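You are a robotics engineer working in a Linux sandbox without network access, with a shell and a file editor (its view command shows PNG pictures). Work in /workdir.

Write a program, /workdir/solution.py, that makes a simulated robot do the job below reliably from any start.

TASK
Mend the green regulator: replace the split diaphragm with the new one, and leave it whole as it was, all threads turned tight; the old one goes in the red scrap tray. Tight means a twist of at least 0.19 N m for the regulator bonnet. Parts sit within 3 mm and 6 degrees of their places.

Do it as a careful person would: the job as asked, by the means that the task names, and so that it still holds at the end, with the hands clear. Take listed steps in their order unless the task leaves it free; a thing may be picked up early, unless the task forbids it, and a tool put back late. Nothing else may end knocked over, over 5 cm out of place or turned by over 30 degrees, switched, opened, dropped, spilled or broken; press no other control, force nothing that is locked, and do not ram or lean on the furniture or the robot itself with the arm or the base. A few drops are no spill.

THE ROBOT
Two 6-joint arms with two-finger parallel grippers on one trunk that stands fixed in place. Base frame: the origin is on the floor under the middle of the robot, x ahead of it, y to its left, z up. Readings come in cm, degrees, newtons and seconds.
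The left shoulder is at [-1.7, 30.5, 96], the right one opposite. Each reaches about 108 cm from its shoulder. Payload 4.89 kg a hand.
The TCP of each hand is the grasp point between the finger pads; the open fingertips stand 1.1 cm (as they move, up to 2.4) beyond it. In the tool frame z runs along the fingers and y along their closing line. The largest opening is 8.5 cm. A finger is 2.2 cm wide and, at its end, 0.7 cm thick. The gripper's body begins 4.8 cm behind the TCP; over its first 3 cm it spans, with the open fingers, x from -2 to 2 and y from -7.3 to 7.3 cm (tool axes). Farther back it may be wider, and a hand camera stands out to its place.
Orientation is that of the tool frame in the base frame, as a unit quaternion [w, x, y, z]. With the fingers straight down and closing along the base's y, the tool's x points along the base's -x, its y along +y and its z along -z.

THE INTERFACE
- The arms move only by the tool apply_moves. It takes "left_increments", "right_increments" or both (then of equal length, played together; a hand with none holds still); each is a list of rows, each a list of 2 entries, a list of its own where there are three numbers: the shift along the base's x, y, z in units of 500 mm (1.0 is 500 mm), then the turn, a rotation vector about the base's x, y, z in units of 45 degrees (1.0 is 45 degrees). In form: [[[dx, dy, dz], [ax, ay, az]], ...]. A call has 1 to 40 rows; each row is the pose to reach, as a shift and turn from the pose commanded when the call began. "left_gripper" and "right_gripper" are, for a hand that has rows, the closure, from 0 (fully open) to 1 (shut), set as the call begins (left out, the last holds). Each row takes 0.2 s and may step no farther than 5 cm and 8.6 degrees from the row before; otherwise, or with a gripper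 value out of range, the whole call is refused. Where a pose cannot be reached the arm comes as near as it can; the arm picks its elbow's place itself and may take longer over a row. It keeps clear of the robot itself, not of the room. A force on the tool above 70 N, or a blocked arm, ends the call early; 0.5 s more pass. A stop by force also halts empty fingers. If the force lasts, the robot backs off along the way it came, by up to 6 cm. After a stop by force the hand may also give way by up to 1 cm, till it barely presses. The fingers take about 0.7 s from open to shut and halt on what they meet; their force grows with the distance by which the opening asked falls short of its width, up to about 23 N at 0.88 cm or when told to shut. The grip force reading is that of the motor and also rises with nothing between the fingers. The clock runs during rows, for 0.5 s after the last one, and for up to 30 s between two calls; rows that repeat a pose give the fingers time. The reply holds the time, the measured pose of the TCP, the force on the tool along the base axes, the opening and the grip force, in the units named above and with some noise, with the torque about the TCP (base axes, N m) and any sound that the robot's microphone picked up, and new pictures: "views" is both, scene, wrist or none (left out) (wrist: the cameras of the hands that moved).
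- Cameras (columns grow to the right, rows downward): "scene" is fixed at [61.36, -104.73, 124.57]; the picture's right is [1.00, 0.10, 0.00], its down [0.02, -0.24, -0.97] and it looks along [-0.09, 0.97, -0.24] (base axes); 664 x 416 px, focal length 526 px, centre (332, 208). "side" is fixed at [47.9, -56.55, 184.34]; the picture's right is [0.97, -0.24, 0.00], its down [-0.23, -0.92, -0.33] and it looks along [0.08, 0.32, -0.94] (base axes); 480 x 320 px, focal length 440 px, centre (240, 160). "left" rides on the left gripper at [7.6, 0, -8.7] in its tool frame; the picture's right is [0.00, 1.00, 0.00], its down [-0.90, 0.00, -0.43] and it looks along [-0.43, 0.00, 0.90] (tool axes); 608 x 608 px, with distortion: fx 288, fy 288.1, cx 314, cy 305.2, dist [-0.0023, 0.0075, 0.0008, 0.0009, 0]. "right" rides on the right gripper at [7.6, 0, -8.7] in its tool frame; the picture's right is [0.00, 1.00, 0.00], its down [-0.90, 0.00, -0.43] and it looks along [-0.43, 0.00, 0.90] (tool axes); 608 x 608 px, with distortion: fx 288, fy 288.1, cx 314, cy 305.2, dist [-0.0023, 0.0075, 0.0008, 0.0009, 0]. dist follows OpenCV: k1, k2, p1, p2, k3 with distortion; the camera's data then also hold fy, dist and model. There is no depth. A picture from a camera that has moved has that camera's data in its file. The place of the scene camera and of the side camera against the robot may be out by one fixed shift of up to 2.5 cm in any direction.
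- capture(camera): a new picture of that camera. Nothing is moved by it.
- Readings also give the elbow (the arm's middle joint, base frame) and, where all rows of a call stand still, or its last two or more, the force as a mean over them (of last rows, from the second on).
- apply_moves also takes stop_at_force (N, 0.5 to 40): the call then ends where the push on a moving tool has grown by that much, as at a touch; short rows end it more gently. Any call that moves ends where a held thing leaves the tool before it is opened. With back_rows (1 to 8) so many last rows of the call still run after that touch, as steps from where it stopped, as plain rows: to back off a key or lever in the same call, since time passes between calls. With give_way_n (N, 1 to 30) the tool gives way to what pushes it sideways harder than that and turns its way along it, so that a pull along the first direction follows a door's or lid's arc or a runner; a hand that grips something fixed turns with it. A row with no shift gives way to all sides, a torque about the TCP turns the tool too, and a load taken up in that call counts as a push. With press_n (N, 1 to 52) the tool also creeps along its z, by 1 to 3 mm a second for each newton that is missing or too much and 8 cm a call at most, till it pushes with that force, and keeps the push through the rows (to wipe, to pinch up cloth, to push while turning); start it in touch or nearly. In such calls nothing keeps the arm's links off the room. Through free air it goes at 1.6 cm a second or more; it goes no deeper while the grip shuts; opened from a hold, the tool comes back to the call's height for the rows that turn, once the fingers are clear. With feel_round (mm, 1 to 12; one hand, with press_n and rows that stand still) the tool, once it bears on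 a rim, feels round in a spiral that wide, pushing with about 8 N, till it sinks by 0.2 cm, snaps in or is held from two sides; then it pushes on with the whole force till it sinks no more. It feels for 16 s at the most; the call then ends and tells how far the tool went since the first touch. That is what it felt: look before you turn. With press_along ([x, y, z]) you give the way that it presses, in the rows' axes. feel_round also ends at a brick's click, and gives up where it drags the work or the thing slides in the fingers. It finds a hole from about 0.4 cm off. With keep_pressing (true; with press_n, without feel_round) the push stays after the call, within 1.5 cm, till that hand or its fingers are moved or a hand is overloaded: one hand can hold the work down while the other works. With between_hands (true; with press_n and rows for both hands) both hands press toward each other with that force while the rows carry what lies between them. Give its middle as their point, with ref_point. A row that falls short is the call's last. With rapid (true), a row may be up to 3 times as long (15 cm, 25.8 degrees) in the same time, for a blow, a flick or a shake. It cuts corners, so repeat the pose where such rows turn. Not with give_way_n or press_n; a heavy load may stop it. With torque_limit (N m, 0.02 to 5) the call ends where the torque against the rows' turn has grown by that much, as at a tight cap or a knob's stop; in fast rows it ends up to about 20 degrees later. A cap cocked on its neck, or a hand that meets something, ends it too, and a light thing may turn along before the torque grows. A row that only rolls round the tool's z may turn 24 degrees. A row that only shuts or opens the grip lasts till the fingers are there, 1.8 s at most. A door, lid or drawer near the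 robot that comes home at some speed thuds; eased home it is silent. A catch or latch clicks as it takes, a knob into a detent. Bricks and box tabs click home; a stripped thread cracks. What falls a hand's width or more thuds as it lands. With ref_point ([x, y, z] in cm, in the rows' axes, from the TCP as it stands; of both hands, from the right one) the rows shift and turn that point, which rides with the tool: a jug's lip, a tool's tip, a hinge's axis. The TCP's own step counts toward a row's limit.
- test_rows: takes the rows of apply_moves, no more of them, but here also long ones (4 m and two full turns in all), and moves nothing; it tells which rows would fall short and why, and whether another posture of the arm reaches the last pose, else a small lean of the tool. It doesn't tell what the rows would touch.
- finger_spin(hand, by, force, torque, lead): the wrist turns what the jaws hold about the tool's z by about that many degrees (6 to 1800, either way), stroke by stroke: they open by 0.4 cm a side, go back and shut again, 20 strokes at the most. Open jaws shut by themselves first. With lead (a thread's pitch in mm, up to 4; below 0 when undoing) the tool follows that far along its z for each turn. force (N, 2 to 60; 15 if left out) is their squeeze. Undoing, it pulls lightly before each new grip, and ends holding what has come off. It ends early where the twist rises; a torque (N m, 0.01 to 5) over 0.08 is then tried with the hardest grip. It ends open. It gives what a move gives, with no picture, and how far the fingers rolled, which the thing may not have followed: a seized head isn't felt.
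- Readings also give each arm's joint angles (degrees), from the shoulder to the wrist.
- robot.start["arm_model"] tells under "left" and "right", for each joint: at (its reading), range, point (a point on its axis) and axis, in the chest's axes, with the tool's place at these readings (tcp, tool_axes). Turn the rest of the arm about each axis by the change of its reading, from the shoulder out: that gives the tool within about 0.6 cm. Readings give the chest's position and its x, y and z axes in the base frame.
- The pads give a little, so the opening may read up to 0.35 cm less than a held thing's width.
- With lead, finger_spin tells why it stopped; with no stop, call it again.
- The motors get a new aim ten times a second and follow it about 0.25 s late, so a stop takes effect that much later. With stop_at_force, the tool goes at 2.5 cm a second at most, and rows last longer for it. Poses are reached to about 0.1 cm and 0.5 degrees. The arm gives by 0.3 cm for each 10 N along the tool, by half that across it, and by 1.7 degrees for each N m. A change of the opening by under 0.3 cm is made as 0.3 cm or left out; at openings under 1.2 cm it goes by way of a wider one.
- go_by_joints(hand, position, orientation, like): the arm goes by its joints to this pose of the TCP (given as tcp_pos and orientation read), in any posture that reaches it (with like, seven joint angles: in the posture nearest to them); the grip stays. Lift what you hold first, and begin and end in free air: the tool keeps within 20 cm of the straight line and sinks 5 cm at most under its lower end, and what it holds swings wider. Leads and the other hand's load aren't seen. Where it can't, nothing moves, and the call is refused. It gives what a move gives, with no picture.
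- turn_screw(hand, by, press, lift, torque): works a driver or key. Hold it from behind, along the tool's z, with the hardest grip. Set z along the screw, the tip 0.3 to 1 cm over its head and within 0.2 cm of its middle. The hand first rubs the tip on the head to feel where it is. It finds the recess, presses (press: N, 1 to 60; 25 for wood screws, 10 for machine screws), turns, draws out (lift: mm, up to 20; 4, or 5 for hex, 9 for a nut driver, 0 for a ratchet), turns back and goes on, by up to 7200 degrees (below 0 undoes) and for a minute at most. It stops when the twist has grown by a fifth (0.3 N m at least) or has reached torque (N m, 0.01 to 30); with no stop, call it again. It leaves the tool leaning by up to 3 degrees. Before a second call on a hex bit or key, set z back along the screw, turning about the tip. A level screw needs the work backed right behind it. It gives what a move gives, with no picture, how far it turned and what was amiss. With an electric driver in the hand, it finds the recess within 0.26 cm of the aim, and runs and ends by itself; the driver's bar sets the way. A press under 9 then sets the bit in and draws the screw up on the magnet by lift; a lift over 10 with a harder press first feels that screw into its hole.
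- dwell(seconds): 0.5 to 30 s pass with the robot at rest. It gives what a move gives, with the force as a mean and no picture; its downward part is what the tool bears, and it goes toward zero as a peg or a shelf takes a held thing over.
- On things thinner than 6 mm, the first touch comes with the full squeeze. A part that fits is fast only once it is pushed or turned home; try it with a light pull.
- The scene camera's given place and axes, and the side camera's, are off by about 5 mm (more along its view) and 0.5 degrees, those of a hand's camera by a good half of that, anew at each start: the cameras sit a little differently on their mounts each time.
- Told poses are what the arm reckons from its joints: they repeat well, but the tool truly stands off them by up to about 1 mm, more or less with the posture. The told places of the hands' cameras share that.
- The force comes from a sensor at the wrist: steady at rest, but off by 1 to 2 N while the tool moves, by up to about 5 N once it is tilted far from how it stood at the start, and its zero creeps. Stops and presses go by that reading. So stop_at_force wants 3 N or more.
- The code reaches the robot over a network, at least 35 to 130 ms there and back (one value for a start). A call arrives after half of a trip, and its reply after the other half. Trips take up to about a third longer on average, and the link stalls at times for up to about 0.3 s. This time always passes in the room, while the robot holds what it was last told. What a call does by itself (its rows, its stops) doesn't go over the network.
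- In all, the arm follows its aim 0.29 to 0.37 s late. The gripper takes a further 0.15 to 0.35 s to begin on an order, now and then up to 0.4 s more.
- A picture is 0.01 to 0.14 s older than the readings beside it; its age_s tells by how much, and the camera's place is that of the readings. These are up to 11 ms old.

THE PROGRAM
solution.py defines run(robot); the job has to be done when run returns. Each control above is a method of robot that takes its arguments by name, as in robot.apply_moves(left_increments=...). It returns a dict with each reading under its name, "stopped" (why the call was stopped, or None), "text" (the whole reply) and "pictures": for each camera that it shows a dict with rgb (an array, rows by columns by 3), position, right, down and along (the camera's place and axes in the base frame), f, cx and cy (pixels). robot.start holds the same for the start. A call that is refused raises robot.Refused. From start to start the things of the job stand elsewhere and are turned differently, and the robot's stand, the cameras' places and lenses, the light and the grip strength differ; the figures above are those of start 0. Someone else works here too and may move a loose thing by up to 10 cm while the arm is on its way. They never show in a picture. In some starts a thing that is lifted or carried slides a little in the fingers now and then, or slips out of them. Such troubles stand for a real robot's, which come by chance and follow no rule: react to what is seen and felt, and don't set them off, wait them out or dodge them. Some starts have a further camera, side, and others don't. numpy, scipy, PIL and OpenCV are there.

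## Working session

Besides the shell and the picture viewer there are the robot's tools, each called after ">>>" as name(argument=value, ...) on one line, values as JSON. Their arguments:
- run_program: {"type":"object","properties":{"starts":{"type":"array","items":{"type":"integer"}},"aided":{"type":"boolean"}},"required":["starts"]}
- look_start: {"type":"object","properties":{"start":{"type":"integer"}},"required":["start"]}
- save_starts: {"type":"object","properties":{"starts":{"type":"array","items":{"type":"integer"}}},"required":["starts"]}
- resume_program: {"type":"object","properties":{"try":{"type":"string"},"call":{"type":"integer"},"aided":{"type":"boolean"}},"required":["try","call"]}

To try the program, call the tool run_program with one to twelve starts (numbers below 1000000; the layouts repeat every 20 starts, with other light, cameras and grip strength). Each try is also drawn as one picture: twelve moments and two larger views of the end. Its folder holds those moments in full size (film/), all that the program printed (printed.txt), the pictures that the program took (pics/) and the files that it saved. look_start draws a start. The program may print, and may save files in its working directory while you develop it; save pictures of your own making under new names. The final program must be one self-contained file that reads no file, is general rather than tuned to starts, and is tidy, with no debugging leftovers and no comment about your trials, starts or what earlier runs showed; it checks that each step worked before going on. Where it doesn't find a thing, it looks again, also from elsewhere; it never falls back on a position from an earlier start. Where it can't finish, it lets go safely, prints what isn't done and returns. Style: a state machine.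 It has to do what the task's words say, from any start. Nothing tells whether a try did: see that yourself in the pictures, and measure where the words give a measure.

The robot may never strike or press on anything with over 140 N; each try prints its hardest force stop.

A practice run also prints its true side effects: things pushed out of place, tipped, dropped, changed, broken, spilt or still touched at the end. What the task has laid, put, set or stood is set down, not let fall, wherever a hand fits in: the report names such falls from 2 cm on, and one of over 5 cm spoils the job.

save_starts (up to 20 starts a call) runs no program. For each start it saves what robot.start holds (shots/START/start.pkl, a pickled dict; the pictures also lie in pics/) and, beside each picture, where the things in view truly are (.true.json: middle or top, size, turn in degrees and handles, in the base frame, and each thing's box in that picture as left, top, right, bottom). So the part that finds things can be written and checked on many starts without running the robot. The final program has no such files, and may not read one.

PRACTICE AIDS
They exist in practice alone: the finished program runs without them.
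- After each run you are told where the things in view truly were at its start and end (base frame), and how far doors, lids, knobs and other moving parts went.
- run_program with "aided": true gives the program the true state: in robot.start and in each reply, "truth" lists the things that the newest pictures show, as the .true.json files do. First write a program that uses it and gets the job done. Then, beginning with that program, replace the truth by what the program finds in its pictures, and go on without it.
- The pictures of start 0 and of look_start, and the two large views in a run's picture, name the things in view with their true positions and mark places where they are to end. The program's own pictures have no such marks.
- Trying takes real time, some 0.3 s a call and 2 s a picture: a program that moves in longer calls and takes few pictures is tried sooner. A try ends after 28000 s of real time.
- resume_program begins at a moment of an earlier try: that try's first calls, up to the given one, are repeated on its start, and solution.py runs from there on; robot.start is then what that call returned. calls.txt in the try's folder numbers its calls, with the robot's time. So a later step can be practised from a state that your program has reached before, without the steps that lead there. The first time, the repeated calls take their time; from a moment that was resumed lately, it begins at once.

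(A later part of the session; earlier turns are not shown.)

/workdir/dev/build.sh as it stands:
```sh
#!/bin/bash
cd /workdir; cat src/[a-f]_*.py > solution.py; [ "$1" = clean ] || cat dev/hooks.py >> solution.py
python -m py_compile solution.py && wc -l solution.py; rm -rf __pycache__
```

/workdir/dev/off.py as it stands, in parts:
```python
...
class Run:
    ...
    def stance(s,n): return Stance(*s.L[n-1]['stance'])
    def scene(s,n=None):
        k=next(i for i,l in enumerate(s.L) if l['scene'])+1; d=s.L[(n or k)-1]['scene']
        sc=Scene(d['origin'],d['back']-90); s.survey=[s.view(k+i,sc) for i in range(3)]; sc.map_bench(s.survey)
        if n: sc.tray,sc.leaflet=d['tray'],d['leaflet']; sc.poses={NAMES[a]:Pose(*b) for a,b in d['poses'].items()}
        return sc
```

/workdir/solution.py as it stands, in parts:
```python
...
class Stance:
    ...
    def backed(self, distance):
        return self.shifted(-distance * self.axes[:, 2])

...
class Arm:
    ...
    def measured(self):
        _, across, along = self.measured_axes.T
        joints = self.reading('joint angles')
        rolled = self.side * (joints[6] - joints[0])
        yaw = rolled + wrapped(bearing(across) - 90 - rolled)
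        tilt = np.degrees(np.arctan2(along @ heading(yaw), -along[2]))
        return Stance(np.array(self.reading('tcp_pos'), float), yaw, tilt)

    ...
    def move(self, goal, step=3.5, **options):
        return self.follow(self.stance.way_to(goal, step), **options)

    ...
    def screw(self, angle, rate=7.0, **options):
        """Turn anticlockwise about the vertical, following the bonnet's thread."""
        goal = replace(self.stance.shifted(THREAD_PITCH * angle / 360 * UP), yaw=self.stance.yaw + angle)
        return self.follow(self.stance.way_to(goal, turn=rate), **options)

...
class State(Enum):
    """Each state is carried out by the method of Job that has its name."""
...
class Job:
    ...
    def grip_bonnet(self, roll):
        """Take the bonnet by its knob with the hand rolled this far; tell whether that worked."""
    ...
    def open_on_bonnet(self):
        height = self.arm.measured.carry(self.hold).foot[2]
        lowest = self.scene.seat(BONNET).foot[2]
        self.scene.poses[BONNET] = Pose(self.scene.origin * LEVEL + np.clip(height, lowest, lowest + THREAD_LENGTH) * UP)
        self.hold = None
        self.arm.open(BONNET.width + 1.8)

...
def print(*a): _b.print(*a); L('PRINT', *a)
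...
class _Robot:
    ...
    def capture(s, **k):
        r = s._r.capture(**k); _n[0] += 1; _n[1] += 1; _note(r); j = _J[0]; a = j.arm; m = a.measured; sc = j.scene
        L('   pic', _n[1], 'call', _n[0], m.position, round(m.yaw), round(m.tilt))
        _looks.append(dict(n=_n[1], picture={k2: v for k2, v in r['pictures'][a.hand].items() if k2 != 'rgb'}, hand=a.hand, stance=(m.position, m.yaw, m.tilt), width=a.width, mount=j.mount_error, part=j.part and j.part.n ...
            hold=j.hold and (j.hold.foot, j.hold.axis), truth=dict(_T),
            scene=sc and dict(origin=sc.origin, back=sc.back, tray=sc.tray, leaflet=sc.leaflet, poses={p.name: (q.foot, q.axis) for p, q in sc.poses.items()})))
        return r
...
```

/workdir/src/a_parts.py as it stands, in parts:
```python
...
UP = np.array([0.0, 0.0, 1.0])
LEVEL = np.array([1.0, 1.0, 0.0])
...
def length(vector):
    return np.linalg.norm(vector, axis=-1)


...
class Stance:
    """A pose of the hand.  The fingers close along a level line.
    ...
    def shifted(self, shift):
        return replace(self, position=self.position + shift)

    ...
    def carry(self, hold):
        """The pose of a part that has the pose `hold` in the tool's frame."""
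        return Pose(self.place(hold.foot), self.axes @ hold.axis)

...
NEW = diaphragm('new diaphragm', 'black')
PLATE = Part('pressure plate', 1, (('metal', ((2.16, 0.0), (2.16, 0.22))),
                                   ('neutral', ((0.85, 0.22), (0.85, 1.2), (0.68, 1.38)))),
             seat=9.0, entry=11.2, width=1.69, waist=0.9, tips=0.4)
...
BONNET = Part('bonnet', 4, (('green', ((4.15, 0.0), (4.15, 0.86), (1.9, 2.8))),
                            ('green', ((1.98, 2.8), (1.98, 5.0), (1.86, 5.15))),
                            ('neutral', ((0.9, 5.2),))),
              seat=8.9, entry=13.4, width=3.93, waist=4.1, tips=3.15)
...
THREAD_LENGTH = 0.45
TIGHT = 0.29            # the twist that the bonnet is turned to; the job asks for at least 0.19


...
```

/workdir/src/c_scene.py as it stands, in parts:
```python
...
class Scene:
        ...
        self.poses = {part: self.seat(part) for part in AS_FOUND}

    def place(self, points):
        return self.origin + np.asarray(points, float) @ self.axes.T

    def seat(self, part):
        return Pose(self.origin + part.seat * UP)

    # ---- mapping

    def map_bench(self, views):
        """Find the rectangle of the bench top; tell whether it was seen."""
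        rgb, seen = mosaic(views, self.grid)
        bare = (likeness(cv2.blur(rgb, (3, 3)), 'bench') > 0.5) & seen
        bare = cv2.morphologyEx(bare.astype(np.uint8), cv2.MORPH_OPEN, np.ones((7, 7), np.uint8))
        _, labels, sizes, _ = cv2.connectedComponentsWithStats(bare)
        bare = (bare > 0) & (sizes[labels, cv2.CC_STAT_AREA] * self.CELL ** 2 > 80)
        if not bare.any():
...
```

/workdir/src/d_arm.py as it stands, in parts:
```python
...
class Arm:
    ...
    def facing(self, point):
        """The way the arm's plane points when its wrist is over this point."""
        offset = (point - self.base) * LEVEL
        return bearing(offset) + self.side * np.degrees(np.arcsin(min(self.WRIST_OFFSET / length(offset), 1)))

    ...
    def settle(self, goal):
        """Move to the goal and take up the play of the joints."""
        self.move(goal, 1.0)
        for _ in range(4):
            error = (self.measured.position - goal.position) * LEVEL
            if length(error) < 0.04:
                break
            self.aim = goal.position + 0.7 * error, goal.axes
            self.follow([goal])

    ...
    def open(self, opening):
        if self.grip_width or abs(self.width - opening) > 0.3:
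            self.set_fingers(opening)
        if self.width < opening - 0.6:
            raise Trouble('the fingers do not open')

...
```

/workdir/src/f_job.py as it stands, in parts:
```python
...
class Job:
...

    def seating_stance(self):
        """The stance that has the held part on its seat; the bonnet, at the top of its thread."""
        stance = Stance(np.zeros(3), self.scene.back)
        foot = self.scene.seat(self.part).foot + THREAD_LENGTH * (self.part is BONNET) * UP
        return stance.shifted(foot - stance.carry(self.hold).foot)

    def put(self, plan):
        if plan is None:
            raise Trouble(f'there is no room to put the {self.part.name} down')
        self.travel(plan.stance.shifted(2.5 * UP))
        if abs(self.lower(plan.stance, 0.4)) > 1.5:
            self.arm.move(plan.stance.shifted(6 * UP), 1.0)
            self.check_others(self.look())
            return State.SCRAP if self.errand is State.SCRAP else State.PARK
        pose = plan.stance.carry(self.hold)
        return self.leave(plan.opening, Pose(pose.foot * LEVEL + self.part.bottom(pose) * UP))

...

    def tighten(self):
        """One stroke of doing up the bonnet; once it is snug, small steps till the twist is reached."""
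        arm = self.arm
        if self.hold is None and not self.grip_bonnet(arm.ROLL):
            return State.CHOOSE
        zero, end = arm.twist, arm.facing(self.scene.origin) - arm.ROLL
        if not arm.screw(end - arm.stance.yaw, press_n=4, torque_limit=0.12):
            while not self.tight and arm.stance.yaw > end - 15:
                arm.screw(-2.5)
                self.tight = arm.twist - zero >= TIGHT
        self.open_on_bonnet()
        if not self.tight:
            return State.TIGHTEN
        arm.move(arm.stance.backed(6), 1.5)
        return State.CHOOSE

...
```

```bash
cd /workdir && awk '/== seat new/{f=1} /== tighten/{f=0} f' runs/013_start5/log.txt | grep -v "fit\|grasp" | awk '/== grip/{g=1} /== seat/{g=0} !g || /truth|==/' | cut -c1-130 | head -90
```

```text
== seat new diaphragm call 161
     mv 162 t 297.3 n 5  [79.07, 19.08, 106.41] F [0.3, 0.2, -0.7] Tz -0.01 w 1.01 j7 52.6 
     mv 163 t 299.4 n 7  [74.14, 31.68, 104.47] F [-0.6, -0.7, 0.1] Tz 0.0 w 1.01 j7 42.7 
      truth new diaphragm [74.1, 31.7, 102.8] tilt 0 [101.6, 104.0]
   pic 31 call 164 [ 74.14  31.68 104.47] 45 0
     mv 165 t 300.8 n 3 {'stop_at': 4} [74.14, 31.71, 102.95] F [-1.0, 0.1, 0.2] Tz 0.0 w 1.01 j7 42.7 
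     mv 166 t 301.7 n 1  [74.14, 31.7, 102.97] F [-0.8, 0.3, 0.0] Tz -0.01 w 1.01 j7 42.7 
     mv 167 t 303.2 n 4 {'stop_at': 3} [74.12, 31.7, 102.13] F [-0.1, -0.5, -0.1] Tz 0.0 w 1.01 j7 42.7 
     mv 168 t 305.1 n 13 {'stop_at': 3} [74.15, 31.72, 101.64] F [0.1, 0.1, 0.5] Tz 0.0 w 1.01 j7 42.7 STOP  the force on the tool
     mv 169 t 306.3 n 3 {'left_gr': 0.72} [74.16, 31.72, 101.64] F [0.0, 0.1, 0.6] Tz -0.01 w 2.45 j7 42.7 
     mv 170 t 308.0 n 5  [74.12, 31.7, 105.66] F [0.0, -0.5, -0.6] Tz -0.01 w 2.45 j7 42.7 
     mv 171 t 308.9 n 1  [74.11, 31.71, 107.14] F [-0.2, 0.0, 0.0] Tz -0.02 w 2.45 j7 42.7 
     mv 172 t 310.0 n 2  [74.14, 31.6, 107.17] F [0.3, -0.4, -0.7] Tz -0.01 w 2.45 j7 42.7 
      truth new diaphragm [74.1, 31.7, 100.0] tilt 0 [98.8, 101.2]
   pic 32 call 173 [ 74.14  31.6  107.17] 45 0
== choose new diaphragm call 173
== grip pressure plate call 173
      truth regulator bonnet [51.0, 43.6, 92.6] tilt 0 [90.0, 95.2]
== lift pressure plate call 182
== seat pressure plate call 183
     mv 184 t 325.0 n 6  [58.48, 55.59, 107.98] F [0.6, -0.2, -0.5] Tz -0.03 w 1.68 j7 15.9 
     mv 185 t 328.3 n 13  [74.1, 31.63, 105.98] F [0.3, 0.0, 0.0] Tz 0.01 w 1.68 j7 42.2 
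      truth pressure plate [74.1, 31.6, 103.9] tilt 0 [103.2, 104.6]
   pic 36 call 186 [ 74.1   31.63 105.98] 45 0
     mv 187 t 329.7 n 3 {'stop_at': 4} [74.1, 31.6, 104.46] F [-0.3, -0.1, -0.2] Tz 0.01 w 1.68 j7 42.2 
     mv 188 t 330.6 n 1  [74.09, 31.6, 104.47] F [-0.2, -0.1, -0.2] Tz 0.01 w 1.68 j7 42.2 
     mv 189 t 331.4 n 1  [74.09, 31.61, 104.47] F [-0.1, -0.6, -0.2] Tz 0.01 w 1.68 j7 42.2 
     mv 190 t 332.3 n 1  [74.1, 31.71, 104.44] F [-0.4, 0.3, 0.1] Tz 0.01 w 1.68 j7 42.1 
     mv 191 t 333.2 n 1  [74.1, 31.71, 104.44] F [-0.2, -0.2, -0.2] Tz 0.0 w 1.68 j7 42.1 
     mv 192 t 334.1 n 1  [74.13, 31.6, 104.46] F [-0.7, 0.3, 0.2] Tz 0.0 w 1.68 j7 42.2 
     mv 193 t 336.6 n 9 {'stop_at': 3} [74.12, 31.6, 102.27] F [-0.7, 0.0, -0.1] Tz 0.01 w 1.68 j7 42.2 
     mv 194 t 338.4 n 13 {'stop_at': 3} [74.12, 31.6, 101.81] F [-0.5, 0.3, 0.3] Tz 0.0 w 1.68 j7 42.2 STOP  the force on the tool
     mv 195 t 340.1 n 3 {'left_gr': 0.64} [74.12, 31.6, 101.81] F [-0.5, 0.2, -0.6] Tz -0.01 w 3.08 j7 42.2 
     mv 196 t 341.8 n 5  [74.13, 31.59, 105.82] F [-0.1, 0.5, -0.3] Tz -0.01 w 3.08 j7 42.2 
     mv 197 t 342.7 n 1  [74.1, 31.59, 106.35] F [-0.6, -0.3, -0.3] Tz -0.02 w 3.08 j7 42.2 
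     mv 198 t 343.9 n 2  [74.1, 31.71, 106.36] F [-0.6, -0.3, -0.1] Tz -0.02 w 3.08 j7 42.1 
      truth pressure plate [74.1, 31.6, 99.7] tilt 0 [99.0, 100.4]
   pic 37 call 199 [ 74.1   31.71 106.36] 45 0
== choose pressure plate call 199
== find bonnet call 199
     mv 200 t 345.2 n 2  [74.12, 31.71, 111.96] F [0.1, 0.1, -0.1] Tz -0.03 w 3.08 j7 42.1 
     mv 201 t 347.1 n 3 {'left_gr': 0.0} [74.1, 31.71, 111.97] F [-0.4, -0.3, -0.8] Tz -0.04 w 8.47 j7 42.1 
     mv 202 t 349.1 n 7  [58.62, 44.38, 111.92] F [0.2, -0.3, -0.1] Tz 0.0 w 8.47 j7 27.8 
   pic 38 call 203 [ 58.62  44.38 111.92] 45 0
     mv 204 t 351.0 n 1  [58.61, 44.39, 111.91] F [-0.5, -0.3, -0.2] Tz -0.01 w 8.47 j7 27.8 
     mv 205 t 354.3 n 13  [50.99, 43.56, 101.09] F [-0.3, 0.1, 0.6] Tz 0.02 w 8.47 j7 -34.2 
   pic 39 call 206 [ 50.99  43.56 101.09] -15 0
     mv 207 t 355.3 n 1  [50.98, 43.57, 101.12] F [-0.3, 0.1, 0.4] Tz 0.02 w 8.47 j7 -34.2 
     mv 208 t 357.9 n 10  [51.04, 43.57, 101.11] F [-0.4, -0.6, -0.5] Tz -0.01 w 8.47 j7 25.9 
   pic 40 call 209 [ 51.04  43.57 101.11] 45 0
     mv 210 t 358.9 n 1  [51.04, 43.57, 101.11] F [0.0, -0.5, -0.2] Tz -0.01 w 8.47 j7 25.8 
     mv 211 t 361.6 n 10  [51.08, 43.57, 101.12] F [-0.2, 0.2, 0.7] Tz 0.0 w 8.47 j7 86.0 
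   pic 41 call 212 [ 51.08  43.57 101.12] 105 0
   found [51.03 43.62 89.95] [0. 0. 1.] 0
== choose bonnet call 212
== grip range spring call 212
== lift range spring call 221
== seat range spring call 222
     mv 223 t 378.1 n 6  [62.75, 34.48, 108.73] F [-0.1, 0.0, -0.4] Tz -0.03 w 2.48 j7 39.3 
     mv 224 t 380.0 n 6  [74.12, 31.66, 106.74] F [-0.4, 0.2, 0.0] Tz 0.01 w 2.48 j7 42.8 
      truth range spring [74.1, 31.6, 104.9] tilt 0 [103.2, 106.5]
   pic 45 call 225 [ 74.12  31.66 106.74] 45 0
     mv 226 t 381.4 n 3 {'stop_at': 4} [74.1, 31.67, 105.21] F [0.0, -0.2, 0.2] Tz -0.01 w 2.48 j7 42.8 
     mv 227 t 382.3 n 1  [74.11, 31.67, 105.22] F [0.2, -0.3, 0.2] Tz 0.0 w 2.48 j7 42.8 
     mv 228 t 384.6 n 8 {'stop_at': 3} [74.09, 31.66, 103.23] F [0.1, 0.1, 0.1] Tz 0.0 w 2.48 j7 42.8 
     mv 229 t 386.6 n 13 {'stop_at': 3} [74.09, 31.67, 102.77] F [-0.6, -0.3, 0.0] Tz 0.01 w 2.48 j7 42.8 STOP  the force on the t
     mv 230 t 387.9 n 3 {'left_gr': 0.54} [74.09, 31.67, 102.77] F [-0.9, 0.3, -0.1] Tz 0.01 w 3.88 j7 42.8 
     mv 231 t 389.4 n 4  [74.11, 31.66, 106.77] F [-0.2, 0.1, -0.2] Tz -0.02 w 3.88 j7 42.8 
     mv 232 t 390.4 n 1  [74.11, 31.65, 108.37] F [-0.7, -0.2, -0.3] Tz -0.02 w 3.88 j7 42.8 
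     mv 233 t 391.5 n 2  [74.11, 31.64, 108.36] F [-0.5, -0.6, -0.1] Tz -0.02 w 3.88 j7 42.8 
      truth range spring [74.1, 31.6, 100.9] tilt 0 [99.2, 102.5]
   pic 46 call 234 [ 74.11  31.64 108.36] 45 0
== choose range spring call 234
== grip spring button call 234
== lift spring button call 243
== seat spring button call 244
     mv 245 t 405.2 n 6  [67.01, 41.48, 109.46] F [0.3, 0.0, -0.6] Tz -0.02 w 2.69 j7 32.8 
     mv 246 t 407.1 n 6  [74.13, 31.66, 107.44] F [-0.6, 0.2, 0.6] Tz 0.0 w 2.69 j7 42.3 
      truth spring button [74.1, 31.6, 105.2] tilt 0 [104.4, 106.1]
   pic 50 call 247 [ 74.13  31.66 107.44] 45 0
     mv 248 t 408.5 n 3 {'stop_at': 4} [74.17, 31.67, 105.94] F [-0.7, 0.5, 0.0] Tz 0.0 w 2.69 j7 42.4 
     mv 249 t 409.4 n 1  [74.17, 31.67, 105.95] F [-0.4, 0.4, 0.1] Tz 0.0 w 2.69 j7 42.4 
     mv 250 t 410.7 n 3 {'stop_at': 3} [74.19, 31.68, 105.24] F [-0.8, 0.1, -0.3] Tz 0.0 w 2.69 j7 42.4 
     mv 251 t 412.6 n 13 {'stop_at': 3} [74.13, 31.67, 104.82] F [-0.2, -0.3, 1.1] Tz 0.02 w 2.69 j7 42.4 STOP  the force on the t
     mv 252 t 414.2 n 3 {'left_gr': 0.52} [74.14, 31.67, 104.82] F [-0.1, 0.1, 0.3] Tz 0.01 w 4.13 j7 42.4 
     mv 253 t 415.7 n 4  [74.11, 31.68, 108.82] F [-0.8, -0.1, -0.2] Tz -0.02 w 4.13 j7 42.4 
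     mv 254 t 416.6 n 1  [74.13, 31.66, 109.37] F [-0.7, 0.2, -0.3] Tz -0.03 w 4.13 j7 42.4 
     mv 255 t 417.7 n 2  [74.12, 31.66, 109.35] F [-0.3, 0.0, -0.4] Tz -0.02 w 4.13 j7 42.4 
      truth spring button [74.1, 31.7, 102.6] tilt 0 [101.8, 103.4]
   pic 51 call 256 [ 74.12  31.66 109.35] 45 0
```

```bash
cd /workdir && dev/build.sh && cat >> solution.py <<'E'

def _sweep(self, tag, steps):
    arm = self.arm; out = []
    for d in steps:
        arm.screw(d); r = self.robot._r.capture(camera='scene') if len(out) % 4 == 3 else {}
        y = [t['yaw'] for t in r.get('truth', []) if t['name'] == 'regulator bonnet']
        out.append('%.0f:%.2f%s' % (arm.measured.yaw - self.y0, arm.twist - self.z0, y or ''))
    print(tag, *out)
_un = Job.unscrew; _ti = Job.inspect
def _u(self):
    if not hasattr(self, 'y0'):
        self.grip_bonnet(0); self.y0 = self.arm.measured.yaw; self.z0 = self.arm.twist
        _sweep(self, 'undo', [2.5] * 16); _sweep(self, 'redo', [-2.5] * 16); self.open_on_bonnet()
    return _un(self)
def _t(self):
    self.grip_bonnet(0); self.y0 = self.arm.measured.yaw; self.z0 = self.arm.twist
    _sweep(self, 'undo', [2.5] * 12); _sweep(self, 'redo', [-2.5] * 24); self.open_on_bonnet(); self.arm.move(self.arm.stance.backed(6))
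    return State.RETIRE
Job.unscrew = _u; Job.inspect = _t
E
```

```text
1635 solution.py
```

>>> run_program(starts=[5], aided=true)

```text
start 5: the program ran to its end; ended at 639 s after 424 calls; force stops 0; side effects: none; picture: runs/014_start5/film.png
truly, at the start (base frame, cm): new diaphragm middle [79.1, 19.1, 91.2], turned -128.0 degrees; regulator bonnet middle [74.1, 31.7, 101.5], turned -45.0 degrees; red scrap tray top [90.5, 11.6, 90.4], turned -36.0 degrees
truly, at the end (base frame, cm): new diaphragm middle [74.1, 31.7, 100.0], turned -128.0 degrees; regulator bonnet middle [74.1, 31.7, 101.5], turned -31.0 degrees; split diaphragm middle [89.5, 12.1, 91.6], turned -45.0 degrees; red scrap tray top [90.5, 11.6, 90.4], turned -36.0 degrees
undo 2:-0.36 4:-0.36 7:-0.32 9:-0.32[-36.0] 12:-0.26 14:-0.25 17:-0.20 19:-0.17[-26.0] 22:-0.15 24:-0.11 27:-0.07 30:-0.05[-15.0] 32:-0.05 35:-0.06 37:-0.05 39:-0.06[-6.0]
redo 37:0.02 35:0.03 32:0.04 30:0.04[-15.0] 27:0.05 25:0.08 23:0.11 20:0.15[-25.0] 18:0.17 15:0.21 13:0.25 10:0.28[-35.0] 8:0.31 5:0.35 3:0.35 1:0.35[-44.0]
undo 2:-0.29 4:-0.26 7:-0.23 10:-0.18[-12.0] 12:-0.14 15:-0.11 17:-0.08 20:-0.05[-2.0] 22:-0.06 25:-0.06 27:-0.07 30:-0.06[8.0]
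redo 27:0.03 25:0.01 23:0.01 20:0.01[-1.0] 18:0.05 15:0.07 13:0.11 10:0.15[-11.0] 8:0.17 5:0.22 3:0.25 0:0.27[-21.0] -2:0.22 -5:0.29 -7:0.33 -10:0.32[-28.0] -12:0.32 -14:0.32 -17:0.44 -19:0.54[-31.0] -22:0.56 -24:0.60 -26:0.58 -29:0.51[-31.0]
pics 56 calls 407 cpu 15 extra {('FIND', 'bonnet'): 1, ('SEAT', 'pressure '): 2}
```

```bash
cd /workdir && python - <<'E'
p='/workdir/src/f_job.py'; s=open(p).read()
old=s[s.index("    def tighten(self):"):s.index("        self.open_on_bonnet()\n        if not self.tight:")]
new='''    def tighten(self):
        """One stroke of doing up the bonnet: briskly while it runs free, in small steps once it is snug."""
        arm = self.arm
        if self.hold is None and not self.grip_bonnet(arm.ROLL):
            return State.CHOOSE
        zero, end, firm_steps = arm.twist, arm.facing(self.scene.origin) - arm.ROLL, 0
        while not self.tight and arm.stance.yaw > end + 1:
            arm.screw(-2.5)
            twist = arm.twist - zero
            firm_steps += twist >= FIRM_TWIST
            self.tight = twist >= FULL_TWIST or firm_steps >= 8
            if twist < SNUG_TWIST:
                arm.screw(end - arm.stance.yaw, press_n=4, torque_limit=SNUG_TWIST)
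'''
s=s.replace(old,new)
open(p,'w').write(s)
p='/workdir/src/a_parts.py'; s=open(p).read()
s=s.replace("TIGHT = 0.29            # the twist that the bonnet is turned to; the job asks for at least 0.19\n",
"""SNUG_TWIST = 0.12       # the bonnet has begun to bear
FIRM_TWIST = 0.25       # well over the 0.19 that the job asks for
FULL_TWIST = 0.40       # the bonnet is right home
""")
open(p,'w').write(s)
p='/workdir/src/d_arm.py'; s=open(p).read()
s=s.replace('''            error = (self.measured.position - goal.position) * LEVEL
            if length(error) < 0.04:''','''            error = self.measured.position - goal.position
            if length(error * (1, 1, 0.5)) < 0.05:''')
open(p,'w').write(s)
E
awk '/== grip pressure/{n++} n==2{print} /== grip range/&&n==2{exit}' runs/014_start5/log.txt | cut -c1-140
```

```text
== grip pressure plate call 231
     grasp (array([55.64, 41.57, 92.75]), 45, 0, 3.3)
     mv 232 t 375.8 n 1  [74.14, 31.67, 107.09] F [-0.1, 0.0, -0.5] Tz -0.02 w 2.45 j7 41.8 
     mv 233 t 377.5 n 3 {'left_gr': 0.61} [74.14, 31.67, 107.09] F [-0.3, 0.0, -0.3] Tz -0.01 w 3.25 j7 41.8 
     mv 234 t 379.8 n 8  [55.64, 41.54, 102.72] F [-0.6, -0.2, 0.6] Tz 0.02 w 3.25 j7 29.7 
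   pic 37 call 235 [ 55.64  41.54 102.72] 45 0
     fit pressure plate [55.62 41.53 89.94] tilt 0 score 0.92 vis 1.00 err [ 0.02 -0.07 -0.06]
     mv 236 t 381.4 n 4  [55.64, 41.55, 96.26] F [0.0, -0.2, 0.0] Tz -0.01 w 3.25 j7 29.7 
   pic 38 call 237 [55.64 41.55 96.26] 45 0
     fit pressure plate [55.63 41.57 89.94] tilt 0 score 0.92 vis 0.99 err [ 0.03 -0.03 -0.06]
     mv 238 t 383.7 n 8 {'stop_at': 4} [55.63, 41.55, 92.75] F [-0.7, -0.2, 0.5] Tz 0.0 w 3.25 j7 29.7 
   pic 39 call 239 [55.63 41.55 92.75] 45 0
     fit pressure plate [55.65 41.58 89.94] tilt 0 score 0.89 vis 0.76 err [ 0.05 -0.02 -0.06]
     mv 240 t 385.5 n 3 {'left_gr': 1.0} [55.63, 41.55, 92.76] F [-0.6, -0.2, 0.2] Tz 0.0 w 1.68 j7 29.7 
== lift pressure plate call 240
     mv 241 t 387.0 n 4 {'stop_at': 8} [55.63, 41.56, 94.75] F [-0.6, -0.4, -0.4] Tz -0.03 w 1.68 j7 29.7 
== seat pressure plate call 241
     mv 242 t 388.9 n 6  [55.59, 41.51, 107.95] F [-0.4, -0.5, -0.7] Tz -0.03 w 1.68 j7 29.7 
     mv 243 t 391.6 n 10  [74.04, 31.6, 105.98] F [-0.5, -0.2, -0.2] Tz 0.0 w 1.68 j7 42.3 
      truth pressure plate [74.1, 31.6, 104.0] tilt 0 [103.3, 104.7]
   pic 40 call 244 [ 74.04  31.6  105.98] 45 0
     fit pressure plate [ 74.08  31.62 103.2 ] tilt 0 score 0.82 vis 0.50 err [-0.02  0.02 -0.1 ]
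     best_fit pressure plate [ 74.11  31.62 103.16] tilt 1 score 0.78 vis 0.50 err [ 0.01  0.02 -0.14]
     mv 245 t 393.0 n 3 {'stop_at': 4} [74.07, 31.6, 104.45] F [0.0, 0.1, -0.3] Tz 0.01 w 1.68 j7 42.3 
     mv 246 t 393.9 n 1  [74.06, 31.6, 104.46] F [-0.1, 0.0, -0.6] Tz 0.0 w 1.68 j7 42.3 
     mv 247 t 394.8 n 1  [74.06, 31.6, 104.46] F [-0.3, 0.1, -0.4] Tz 0.01 w 1.68 j7 42.3 
     mv 248 t 395.7 n 1  [74.15, 31.63, 104.45] F [-0.7, -0.1, -0.1] Tz 0.0 w 1.68 j7 42.3 
     mv 249 t 396.6 n 1  [74.06, 31.71, 104.42] F [-0.1, -0.1, -0.4] Tz 0.0 w 1.68 j7 42.2 
     mv 250 t 397.5 n 1  [74.1, 31.59, 104.42] F [-0.4, 0.3, -1.0] Tz 0.0 w 1.68 j7 42.3 
     mv 251 t 399.1 n 9 {'stop_at': 3} [74.11, 31.6, 103.79] F [-0.4, 0.3, 0.5] Tz -0.01 w 1.68 j7 42.3 STOP  the force on the tool changed 
     mv 252 t 400.8 n 5  [74.1, 31.61, 105.99] F [-0.5, -0.1, -0.3] Tz -0.03 w 1.68 j7 42.3 
== seat pressure plate call 252
     mv 253 t 401.7 n 1  [74.11, 31.61, 105.99] F [-0.5, 0.0, -0.3] Tz -0.03 w 1.68 j7 42.3 
     mv 254 t 402.8 n 2  [74.09, 31.7, 105.99] F [-0.1, 0.0, -0.4] Tz -0.02 w 1.68 j7 42.4 
   pic 41 call 255 [ 74.09  31.7  105.99] 45 0
     fit pressure plate [ 74.11  31.73 103.16] tilt 0 score 0.84 vis 0.49 err [ 0.01  0.03 -0.04]
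     best_fit pressure plate [ 74.1   31.72 103.19] tilt 0 score 0.85 vis 0.49 err [-0.    0.02 -0.01]
     mv 256 t 404.3 n 3 {'stop_at': 4} [74.1, 31.7, 104.47] F [-0.5, -0.4, 0.2] Tz 0.01 w 1.68 j7 42.4 
     mv 257 t 405.2 n 1  [74.09, 31.7, 104.48] F [-0.8, 0.2, -0.2] Tz 0.02 w 1.68 j7 42.4 
     mv 258 t 406.1 n 1  [74.11, 31.6, 104.48] F [-0.8, 0.0, -0.7] Tz 0.0 w 1.68 j7 42.5 
     mv 259 t 407.0 n 1  [74.09, 31.68, 104.49] F [-0.9, -0.2, -0.2] Tz 0.0 w 1.68 j7 42.4 
     mv 260 t 409.5 n 9 {'stop_at': 3} [74.08, 31.69, 102.33] F [-0.9, 0.2, -0.1] Tz 0.0 w 1.68 j7 42.4 
     mv 261 t 411.5 n 13 {'stop_at': 3} [74.09, 31.71, 101.77] F [-0.4, 0.2, 1.1] Tz -0.01 w 1.68 j7 42.4 STOP  the force on the tool change
     mv 262 t 412.8 n 3 {'left_gr': 0.64} [74.09, 31.71, 101.77] F [-0.4, 0.3, 0.3] Tz -0.01 w 3.08 j7 42.4 
     mv 263 t 414.5 n 5  [74.07, 31.66, 105.73] F [-0.1, -0.2, -0.4] Tz -0.02 w 3.08 j7 42.3 
     mv 264 t 415.4 n 1  [74.06, 31.66, 106.32] F [-0.5, -0.2, 0.2] Tz -0.02 w 3.08 j7 42.3 
     mv 265 t 416.5 n 2  [74.07, 31.66, 106.32] F [-0.6, -0.3, 0.0] Tz -0.02 w 3.08 j7 42.3 
      truth pressure plate [74.1, 31.7, 99.7] tilt 0 [99.0, 100.4]
   pic 42 call 266 [ 74.07  31.66 106.32] 45 0
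     fit pressure plate [74.13 31.75 98.94] tilt 0 score 0.84 vis 1.00 err [ 0.03  0.05 -0.06]
== choose pressure plate call 266
== grip range spring call 266
```

```bash
cd /workdir && python - <<'E'
p='/workdir/src/f_job.py'; s=open(p).read()
old=s[s.index("    def seating_stance(self):"):s.index("    def put(self, plan):")]
new='''    def seating_stance(self):
        """The stance that has the held part in its socket."""
        stance = Stance(np.zeros(3), self.scene.back)
        return stance.shifted(self.scene.socket(self.part) - stance.carry(self.hold).foot)

'''
s=s.replace(old,new)
open(p,'w').write(s)
p='/workdir/src/c_scene.py'; s=open(p).read()
s=s.replace('''    # ---- mapping
''','''    def socket(self, part):
        """Where a part's foot is set down: the plate's round the diaphragm's stud, the bonnet's atop its thread."""
        centre = self.poses[NEW].foot if part is PLATE else self.origin
        return centre * LEVEL + (self.origin[2] + part.seat + THREAD_LENGTH * (part is BONNET)) * UP

    # ---- mapping
''')
open(p,'w').write(s)
E
dev/build.sh
```

```text
1644 solution.py
```

>>> run_program(starts=[20,21,22,23,24,25,26,27,28,29,30,31], aided=true)

```text
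start 20: the program ran to its end; ended at 562 s after 315 calls; force stops 0; side effects: none; picture: runs/015_start20/film.png
truly, at the start (base frame, cm): new diaphragm middle [48.9, -16.0, 91.2], turned -149.0 degrees; regulator bonnet middle [63.5, -21.4, 101.5], turned -45.0 degrees; red scrap tray top [74.0, -37.9, 90.4], turned -66.0 degrees; regulator leaflet middle [74.8, -9.0, 103.3], turned -45.0 degrees
truly, at the end (base frame, cm): new diaphragm middle [63.5, -21.4, 100.0], turned -149.0 degrees; regulator bonnet middle [63.5, -21.4, 101.5], turned -38.0 degrees; split diaphragm middle [73.9, -38.1, 91.6], turned -45.0 degrees; red scrap tray top [74.0, -37.9, 90.4], turned -66.0 degrees
Done: the regulator is whole on its new diaphragm, its bonnet tight, the old diaphragm in the tray.
pics 54 calls 315 cpu 10 extra {}

start 21: the program ran to its end; ended at 558 s after 322 calls; force stops 0; side effects: none; picture: runs/015_start21/film.png
truly, at the start (base frame, cm): new diaphragm middle [64.5, 37.9, 91.2], turned 24.0 degrees; regulator bonnet middle [74.1, 31.7, 101.5], turned -45.0 degrees; red scrap tray top [90.8, 13.0, 90.4], turned -30.0 degrees; regulator leaflet middle [81.0, 48.3, 103.3], turned -49.0 degrees
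truly, at the end (base frame, cm): new diaphragm middle [74.2, 31.6, 100.0], turned 9.0 degrees; regulator bonnet middle [74.1, 31.7, 101.5], turned -34.0 degrees; split diaphragm middle [89.6, 13.4, 91.6], turned -45.0 degrees; red scrap tray top [90.8, 13.0, 90.4], turned -30.0 degrees
Done: the regulator is whole on its new diaphragm, its bonnet tight, the old diaphragm in the tray.
pics 55 calls 322 cpu 11 extra {('SEAT', 'pressure '): 2}

start 22: the program ran to its end; ended at 581 s after 312 calls; force stops 0; side effects: none; picture: runs/015_start22/film.png
truly, at the start (base frame, cm): new diaphragm middle [45.5, -1.9, 91.2], turned 158.0 degrees; regulator bonnet middle [67.0, -17.8, 101.5], turned -45.0 degrees; red scrap tray top [82.4, -40.5, 90.4], turned -50.0 degrees
truly, at the end (base frame, cm): new diaphragm middle [67.0, -17.8, 100.0], turned 158.0 degrees; regulator bonnet middle [67.0, -17.8, 101.5], turned -39.0 degrees; split diaphragm middle [82.3, -40.5, 91.6], turned -45.0 degrees; red scrap tray top [82.4, -40.5, 90.4], turned -50.0 degrees
Done: the regulator is whole on its new diaphragm, its bonnet tight, the old diaphragm in the tray.
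pics 54 calls 312 cpu 10 extra {}

start 23: the program ran to its end; ended at 571 s after 326 calls; force stops 0; side effects: none; picture: runs/015_start23/film.png
truly, at the start (base frame, cm): new diaphragm middle [56.2, -10.5, 91.2], turned -23.0 degrees; regulator bonnet middle [67.0, -17.8, 101.5], turned -45.0 degrees; red scrap tray top [80.1, -37.0, 90.4], turned -49.0 degrees
truly, at the end (base frame, cm): new diaphragm middle [67.1, -17.8, 100.0], turned -28.0 degrees; regulator bonnet middle [67.0, -17.8, 101.5], turned -40.0 degrees; split diaphragm middle [80.0, -37.1, 91.6], turned -45.0 degrees; red scrap tray top [80.1, -37.0, 90.4], turned -49.0 degrees
Done: the regulator is whole on its new diaphragm, its bonnet tight, the old diaphragm in the tray.
pics 54 calls 326 cpu 11 extra {}

start 24: the program ran to its end; ended at 580 s after 311 calls; force stops 0; side effects: none; picture: runs/015_start24/film.png
truly, at the start (base frame, cm): new diaphragm middle [55.5, -23.3, 91.2], turned -40.0 degrees; regulator bonnet middle [67.0, -24.9, 101.5], turned -45.0 degrees; red scrap tray top [72.9, -39.9, 90.4], turned -50.0 degrees
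truly, at the end (base frame, cm): new diaphragm middle [67.0, -24.8, 100.0], turned -40.0 degrees; regulator bonnet middle [67.0, -24.9, 101.5], turned -33.0 degrees; split diaphragm middle [72.9, -39.9, 91.6], turned -45.0 degrees; red scrap tray top [72.9, -39.9, 90.4], turned -50.0 degrees
Done: the regulator is whole on its new diaphragm, its bonnet tight, the old diaphragm in the tray.
pics 54 calls 311 cpu 11 extra {}

start 25: the program ran to its end; ended at 1061 s after 591 calls; force stops 0; side effects: none; picture: runs/015_start25/film.png
truly, at the start (base frame, cm): new diaphragm middle [79.1, 19.1, 91.2], turned -128.0 degrees; regulator bonnet middle [74.1, 31.7, 101.5], turned -45.0 degrees; red scrap tray top [90.5, 11.6, 90.4], turned -36.0 degrees; regulator leaflet middle [86.8, 44.2, 103.3], turned -43.0 degrees
truly, at the end (base frame, cm): new diaphragm middle [82.2, 25.5, 91.2], turned -128.0 degrees; pressure plate middle [58.5, 55.7, 90.7], turned -45.0 degrees; range spring middle [62.7, 34.4, 91.6], turned -45.0 degrees; spring button middle [67.0, 41.5, 90.8], turned -75.0 degrees; regulator bonnet middle [58.5, 44.4, 92.6], turned -32.0 degrees; split diaphragm middle [89.4, 12.2, 91.6], turned -45.0 degrees; red scrap tray top [90.5, 11.6, 90.4], turned -36.0 degrees
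Cannot go on: no headway at the step "grip".
Not done: fitting the new diaphragm, fitting the pressure plate, fitting the range spring, fitting the spring button, fitting the bonnet, tightening the bonnet.
pics 166 calls 591 cpu 96 extra {('FIND', 'new diaph'): 20}

start 26: the program ran to its end; ended at 565 s after 323 calls; force stops 0; side effects: none; picture: runs/015_start26/film.png
truly, at the start (base frame, cm): new diaphragm middle [50.9, -10.3, 91.2], turned -100.0 degrees; regulator bonnet middle [63.5, -21.4, 101.5], turned -45.0 degrees; red scrap tray top [80.6, -37.0, 90.4], turned -41.0 degrees; regulator leaflet middle [70.3, -2.8, 103.3], turned -44.0 degrees
truly, at the end (base frame, cm): new diaphragm middle [63.4, -21.3, 100.0], turned -101.0 degrees; regulator bonnet middle [63.5, -21.4, 101.5], turned -37.0 degrees; split diaphragm middle [80.4, -37.2, 91.6], turned -45.0 degrees; red scrap tray top [80.6, -37.0, 90.4], turned -41.0 degrees
Done: the regulator is whole on its new diaphragm, its bonnet tight, the old diaphragm in the tray.
pics 55 calls 323 cpu 10 extra {('SEAT', 'range spr'): 2}

start 27: the program ran to its end; ended at 569 s after 333 calls; force stops 0; side effects: none; picture: runs/015_start27/film.png
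truly, at the start (base frame, cm): new diaphragm middle [55.2, -22.4, 91.2], turned 88.0 degrees; regulator bonnet middle [67.0, -24.9, 101.5], turned -45.0 degrees; red scrap tray top [82.9, -45.6, 90.4], turned -20.0 degrees
truly, at the end (base frame, cm): new diaphragm middle [67.1, -25.0, 100.0], turned 88.0 degrees; regulator bonnet middle [67.0, -24.9, 101.5], turned -33.0 degrees; split diaphragm middle [82.9, -45.9, 91.6], turned -45.0 degrees; red scrap tray top [82.9, -45.6, 90.4], turned -20.0 degrees
Done: the regulator is whole on its new diaphragm, its bonnet tight, the old diaphragm in the tray.
pics 55 calls 333 cpu 10 extra {('SEAT', 'pressure '): 2}

start 28: the program ran to its end; ended at 592 s after 342 calls; force stops 0; side effects: none; picture: runs/015_start28/film.png
truly, at the start (base frame, cm): new diaphragm middle [45.5, 5.5, 91.2], turned 37.0 degrees; regulator bonnet middle [67.0, -10.8, 101.5], turned -45.0 degrees; red scrap tray top [90.6, -24.7, 90.4], turned -25.0 degrees
truly, at the end (base frame, cm): new diaphragm middle [67.1, -10.8, 100.0], turned 38.0 degrees; regulator bonnet middle [67.0, -10.8, 101.5], turned -47.0 degrees; split diaphragm middle [90.5, -25.2, 91.6], turned -45.0 degrees; red scrap tray top [90.6, -24.7, 90.4], turned -25.0 degrees
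Done: the regulator is whole on its new diaphragm, its bonnet tight, the old diaphragm in the tray.
pics 56 calls 342 cpu 11 extra {('SEAT', 'pressure '): 2, ('SEAT', 'range spr'): 2}

start 29: the program ran to its end; ended at 549 s after 310 calls; force stops 0; side effects: none; picture: runs/015_start29/film.png
truly, at the start (base frame, cm): new diaphragm middle [56.1, -23.9, 91.2], turned 179.0 degrees; regulator bonnet middle [70.6, -28.4, 101.5], turned -45.0 degrees; red scrap tray top [76.3, -42.4, 90.4], turned -56.0 degrees
truly, at the end (base frame, cm): new diaphragm middle [70.5, -28.4, 100.0], turned 178.0 degrees; regulator bonnet middle [70.6, -28.4, 101.5], turned -31.0 degrees; split diaphragm middle [76.2, -42.5, 91.6], turned -45.0 degrees; red scrap tray top [76.3, -42.4, 90.4], turned -56.0 degrees
Done: the regulator is whole on its new diaphragm, its bonnet tight, the old diaphragm in the tray.
pics 54 calls 310 cpu 11 extra {}

start 30: the program ran to its end; ended at 618 s after 355 calls; force stops 0; side effects: none; picture: runs/015_start30/film.png
truly, at the start (base frame, cm): new diaphragm middle [50.3, 2.3, 91.2], turned 167.0 degrees; regulator bonnet middle [63.5, -14.3, 101.5], turned -45.0 degrees; red scrap tray top [79.1, -33.3, 90.4], turned -38.0 degrees
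truly, at the end (base frame, cm): new diaphragm middle [63.6, -14.3, 100.0], turned 167.0 degrees; regulator bonnet middle [63.5, -14.3, 101.5], turned -45.0 degrees; split diaphragm middle [79.0, -33.3, 91.6], turned -45.0 degrees; red scrap tray top [79.1, -33.3, 90.4], turned -38.0 degrees
Done: the regulator is whole on its new diaphragm, its bonnet tight, the old diaphragm in the tray.
pics 57 calls 355 cpu 11 extra {('SEAT', 'pressure '): 4}

start 31: the program ran to its end; ended at 594 s after 331 calls; force stops 0; side effects: none; picture: runs/015_start31/film.png
truly, at the start (base frame, cm): new diaphragm middle [56.3, -26.0, 91.2], turned 6.0 degrees; regulator bonnet middle [67.0, -24.9, 101.5], turned -45.0 degrees; red scrap tray top [81.5, -47.8, 90.4], turned -47.0 degrees
truly, at the end (base frame, cm): new diaphragm middle [67.0, -24.9, 100.0], turned 6.0 degrees; regulator bonnet middle [67.0, -24.9, 101.5], turned -33.0 degrees; split diaphragm middle [81.2, -48.2, 91.6], turned -45.0 degrees; red scrap tray top [81.5, -47.8, 90.4], turned -47.0 degrees
Done: the regulator is whole on its new diaphragm, its bonnet tight, the old diaphragm in the tray.
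pics 55 calls 331 cpu 10 extra {('SEAT', 'pressure '): 2}
```

```bash
cd /workdir; awk '/== grip new/{f=1} f' runs/015_start25/log.txt | grep -v "^     mv" | head -48 | cut -c1-140; grep -h "STOP" runs/015_start25/log.txt | tail -3 | cut -c1-150
```

```text
== grip new diaphragm call 152
     grasp (array([79.06, 19.14, 92.85]), 45, 0, 2.6)
   pic 28 call 155 [ 78.97  19.1  102.84] 45 0
     fit new diaphragm [79.05 19.11 89.94] tilt 0 score 0.95 vis 1.00 err [-0.05  0.01 -0.06]
      truth new diaphragm [81.7, 24.6, 91.3] tilt 2 [90.0, 92.6]
   pic 29 call 157 [78.99 19.1  96.33] 45 0
     fit new diaphragm [79.05 19.11 89.94] tilt 0 score 0.00 vis 0.86 err [-2.65 -5.49 -0.06]
== choose new diaphragm call 158
== find new diaphragm call 158
      truth new diaphragm [82.2, 25.5, 91.2] tilt 0 [90.0, 92.4]
   pic 30 call 162 [ 78.97  19.05 111.91] 45 0
     best_fit new diaphragm [82.22 25.54 89.94] tilt 0 score 0.97 vis 1.00 err [ 0.02  0.04 -0.06]
     best_fit new diaphragm [82.21 25.54 90.17] tilt 179 score 1.00 vis 1.00 err [0.01 0.04 0.17]
   pic 31 call 165 [82.21 25.52 98.39] -15 0
   pic 32 call 168 [ 82.17  25.47 102.34] 45 0
   pic 33 call 171 [82.14 25.57 98.3 ] 125 0
     best_fit new diaphragm [82.16 25.53 89.94] tilt 0 score 0.82 vis 0.98 err [-0.04  0.03 -0.06]
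     best_fit new diaphragm [82.17 25.54 89.88] tilt 0 score 0.83 vis 0.98 err [-0.03  0.04 -0.12]
   found [82.16 25.53 89.94] [0. 0. 1.] 0
== choose new diaphragm call 171
== grip new diaphragm call 171
     grasp (array([82.16, 25.53, 92.85]), -30, 0, 2.6)
   pic 34 call 175 [ 82.17  25.5  102.81] -30 0
     fit new diaphragm [82.18 25.52 89.94] tilt 0 score 0.97 vis 0.91 err [-0.02  0.02 -0.06]
   pic 35 call 177 [82.15 25.47 96.31] -30 0
     fit new diaphragm [82.14 25.54 89.94] tilt 0 score 0.91 vis 0.66 err [-0.06  0.04 -0.06]
   pic 36 call 179 [82.16 25.48 92.81] -30 0
     fit new diaphragm [82.16 25.53 89.94] tilt 0 score 0.18 vis 0.34 err [-0.04  0.03 -0.06]
== choose new diaphragm call 180
== find new diaphragm call 180
   pic 37 call 184 [ 82.11  25.47 111.97] 45 0
     best_fit new diaphragm [82.18 25.52 89.94] tilt 0 score 0.92 vis 1.00 err [-0.02  0.02 -0.06]
     best_fit new diaphragm [82.18 25.52 90.22] tilt 179 score 1.00 vis 1.00 err [-0.02  0.02  0.22]
   pic 38 call 187 [82.2  25.45 98.34] -15 0
   pic 39 call 190 [ 82.11  25.49 102.33] 45 0
   pic 40 call 193 [82.11 25.49 98.31] 125 0
     best_fit new diaphragm [82.16 25.53 89.94] tilt 0 score 0.81 vis 0.98 err [-0.04  0.03 -0.06]
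     best_fit new diaphragm [82.17 25.54 89.9 ] tilt 0 score 0.82 vis 0.98 err [-0.03  0.04 -0.1 ]
   found [82.16 25.53 89.94] [0. 0. 1.] 0
== choose new diaphragm call 193
== grip new diaphragm call 193
     grasp (array([82.16, 25.53, 92.85]), -30, 0, 2.6)
   pic 41 call 197 [ 82.16  25.47 102.88] -30 0
     fit new diaphragm [82.14 25.52 89.94] tilt 0 score 0.98 vis 0.91 err [-0.06  0.02 -0.06]
   pic 42 call 199 [82.13 25.48 96.32] -30 0
     fit new diaphragm [82.13 25.53 89.94] tilt 0 score 0.93 vis 0.67 err [-0.07  0.03 -0.06]
   pic 43 call 201 [82.11 25.5  92.78] -30 0
     fit new diaphragm [82.14 25.55 89.94] tilt 0 score 0.16 vis 0.34 err [-0.06  0.05 -0.06]
     mv 106 t 227.2 n 13 {'stop_at': 3} [62.72, 34.44, 93.5] F [-0.5, 0.2, 0.5] Tz 0.0 w 2.5 j7 39.0 STOP  the force on the tool changed by as much as
     mv 125 t 255.5 n 13 {'stop_at': 3} [58.47, 55.67, 92.71] F [-0.3, -0.1, 0.4] Tz 0.0 w 1.68 j7 16.2 STOP  the force on the tool changed by as much
     mv 147 t 286.1 n 13 {'stop_at': 3} [89.05, 11.84, 93.75] F [-0.2, 0.3, 0.6] Tz -0.03 w 1.01 j7 58.3 STOP  the force on the tool changed by as muc
```

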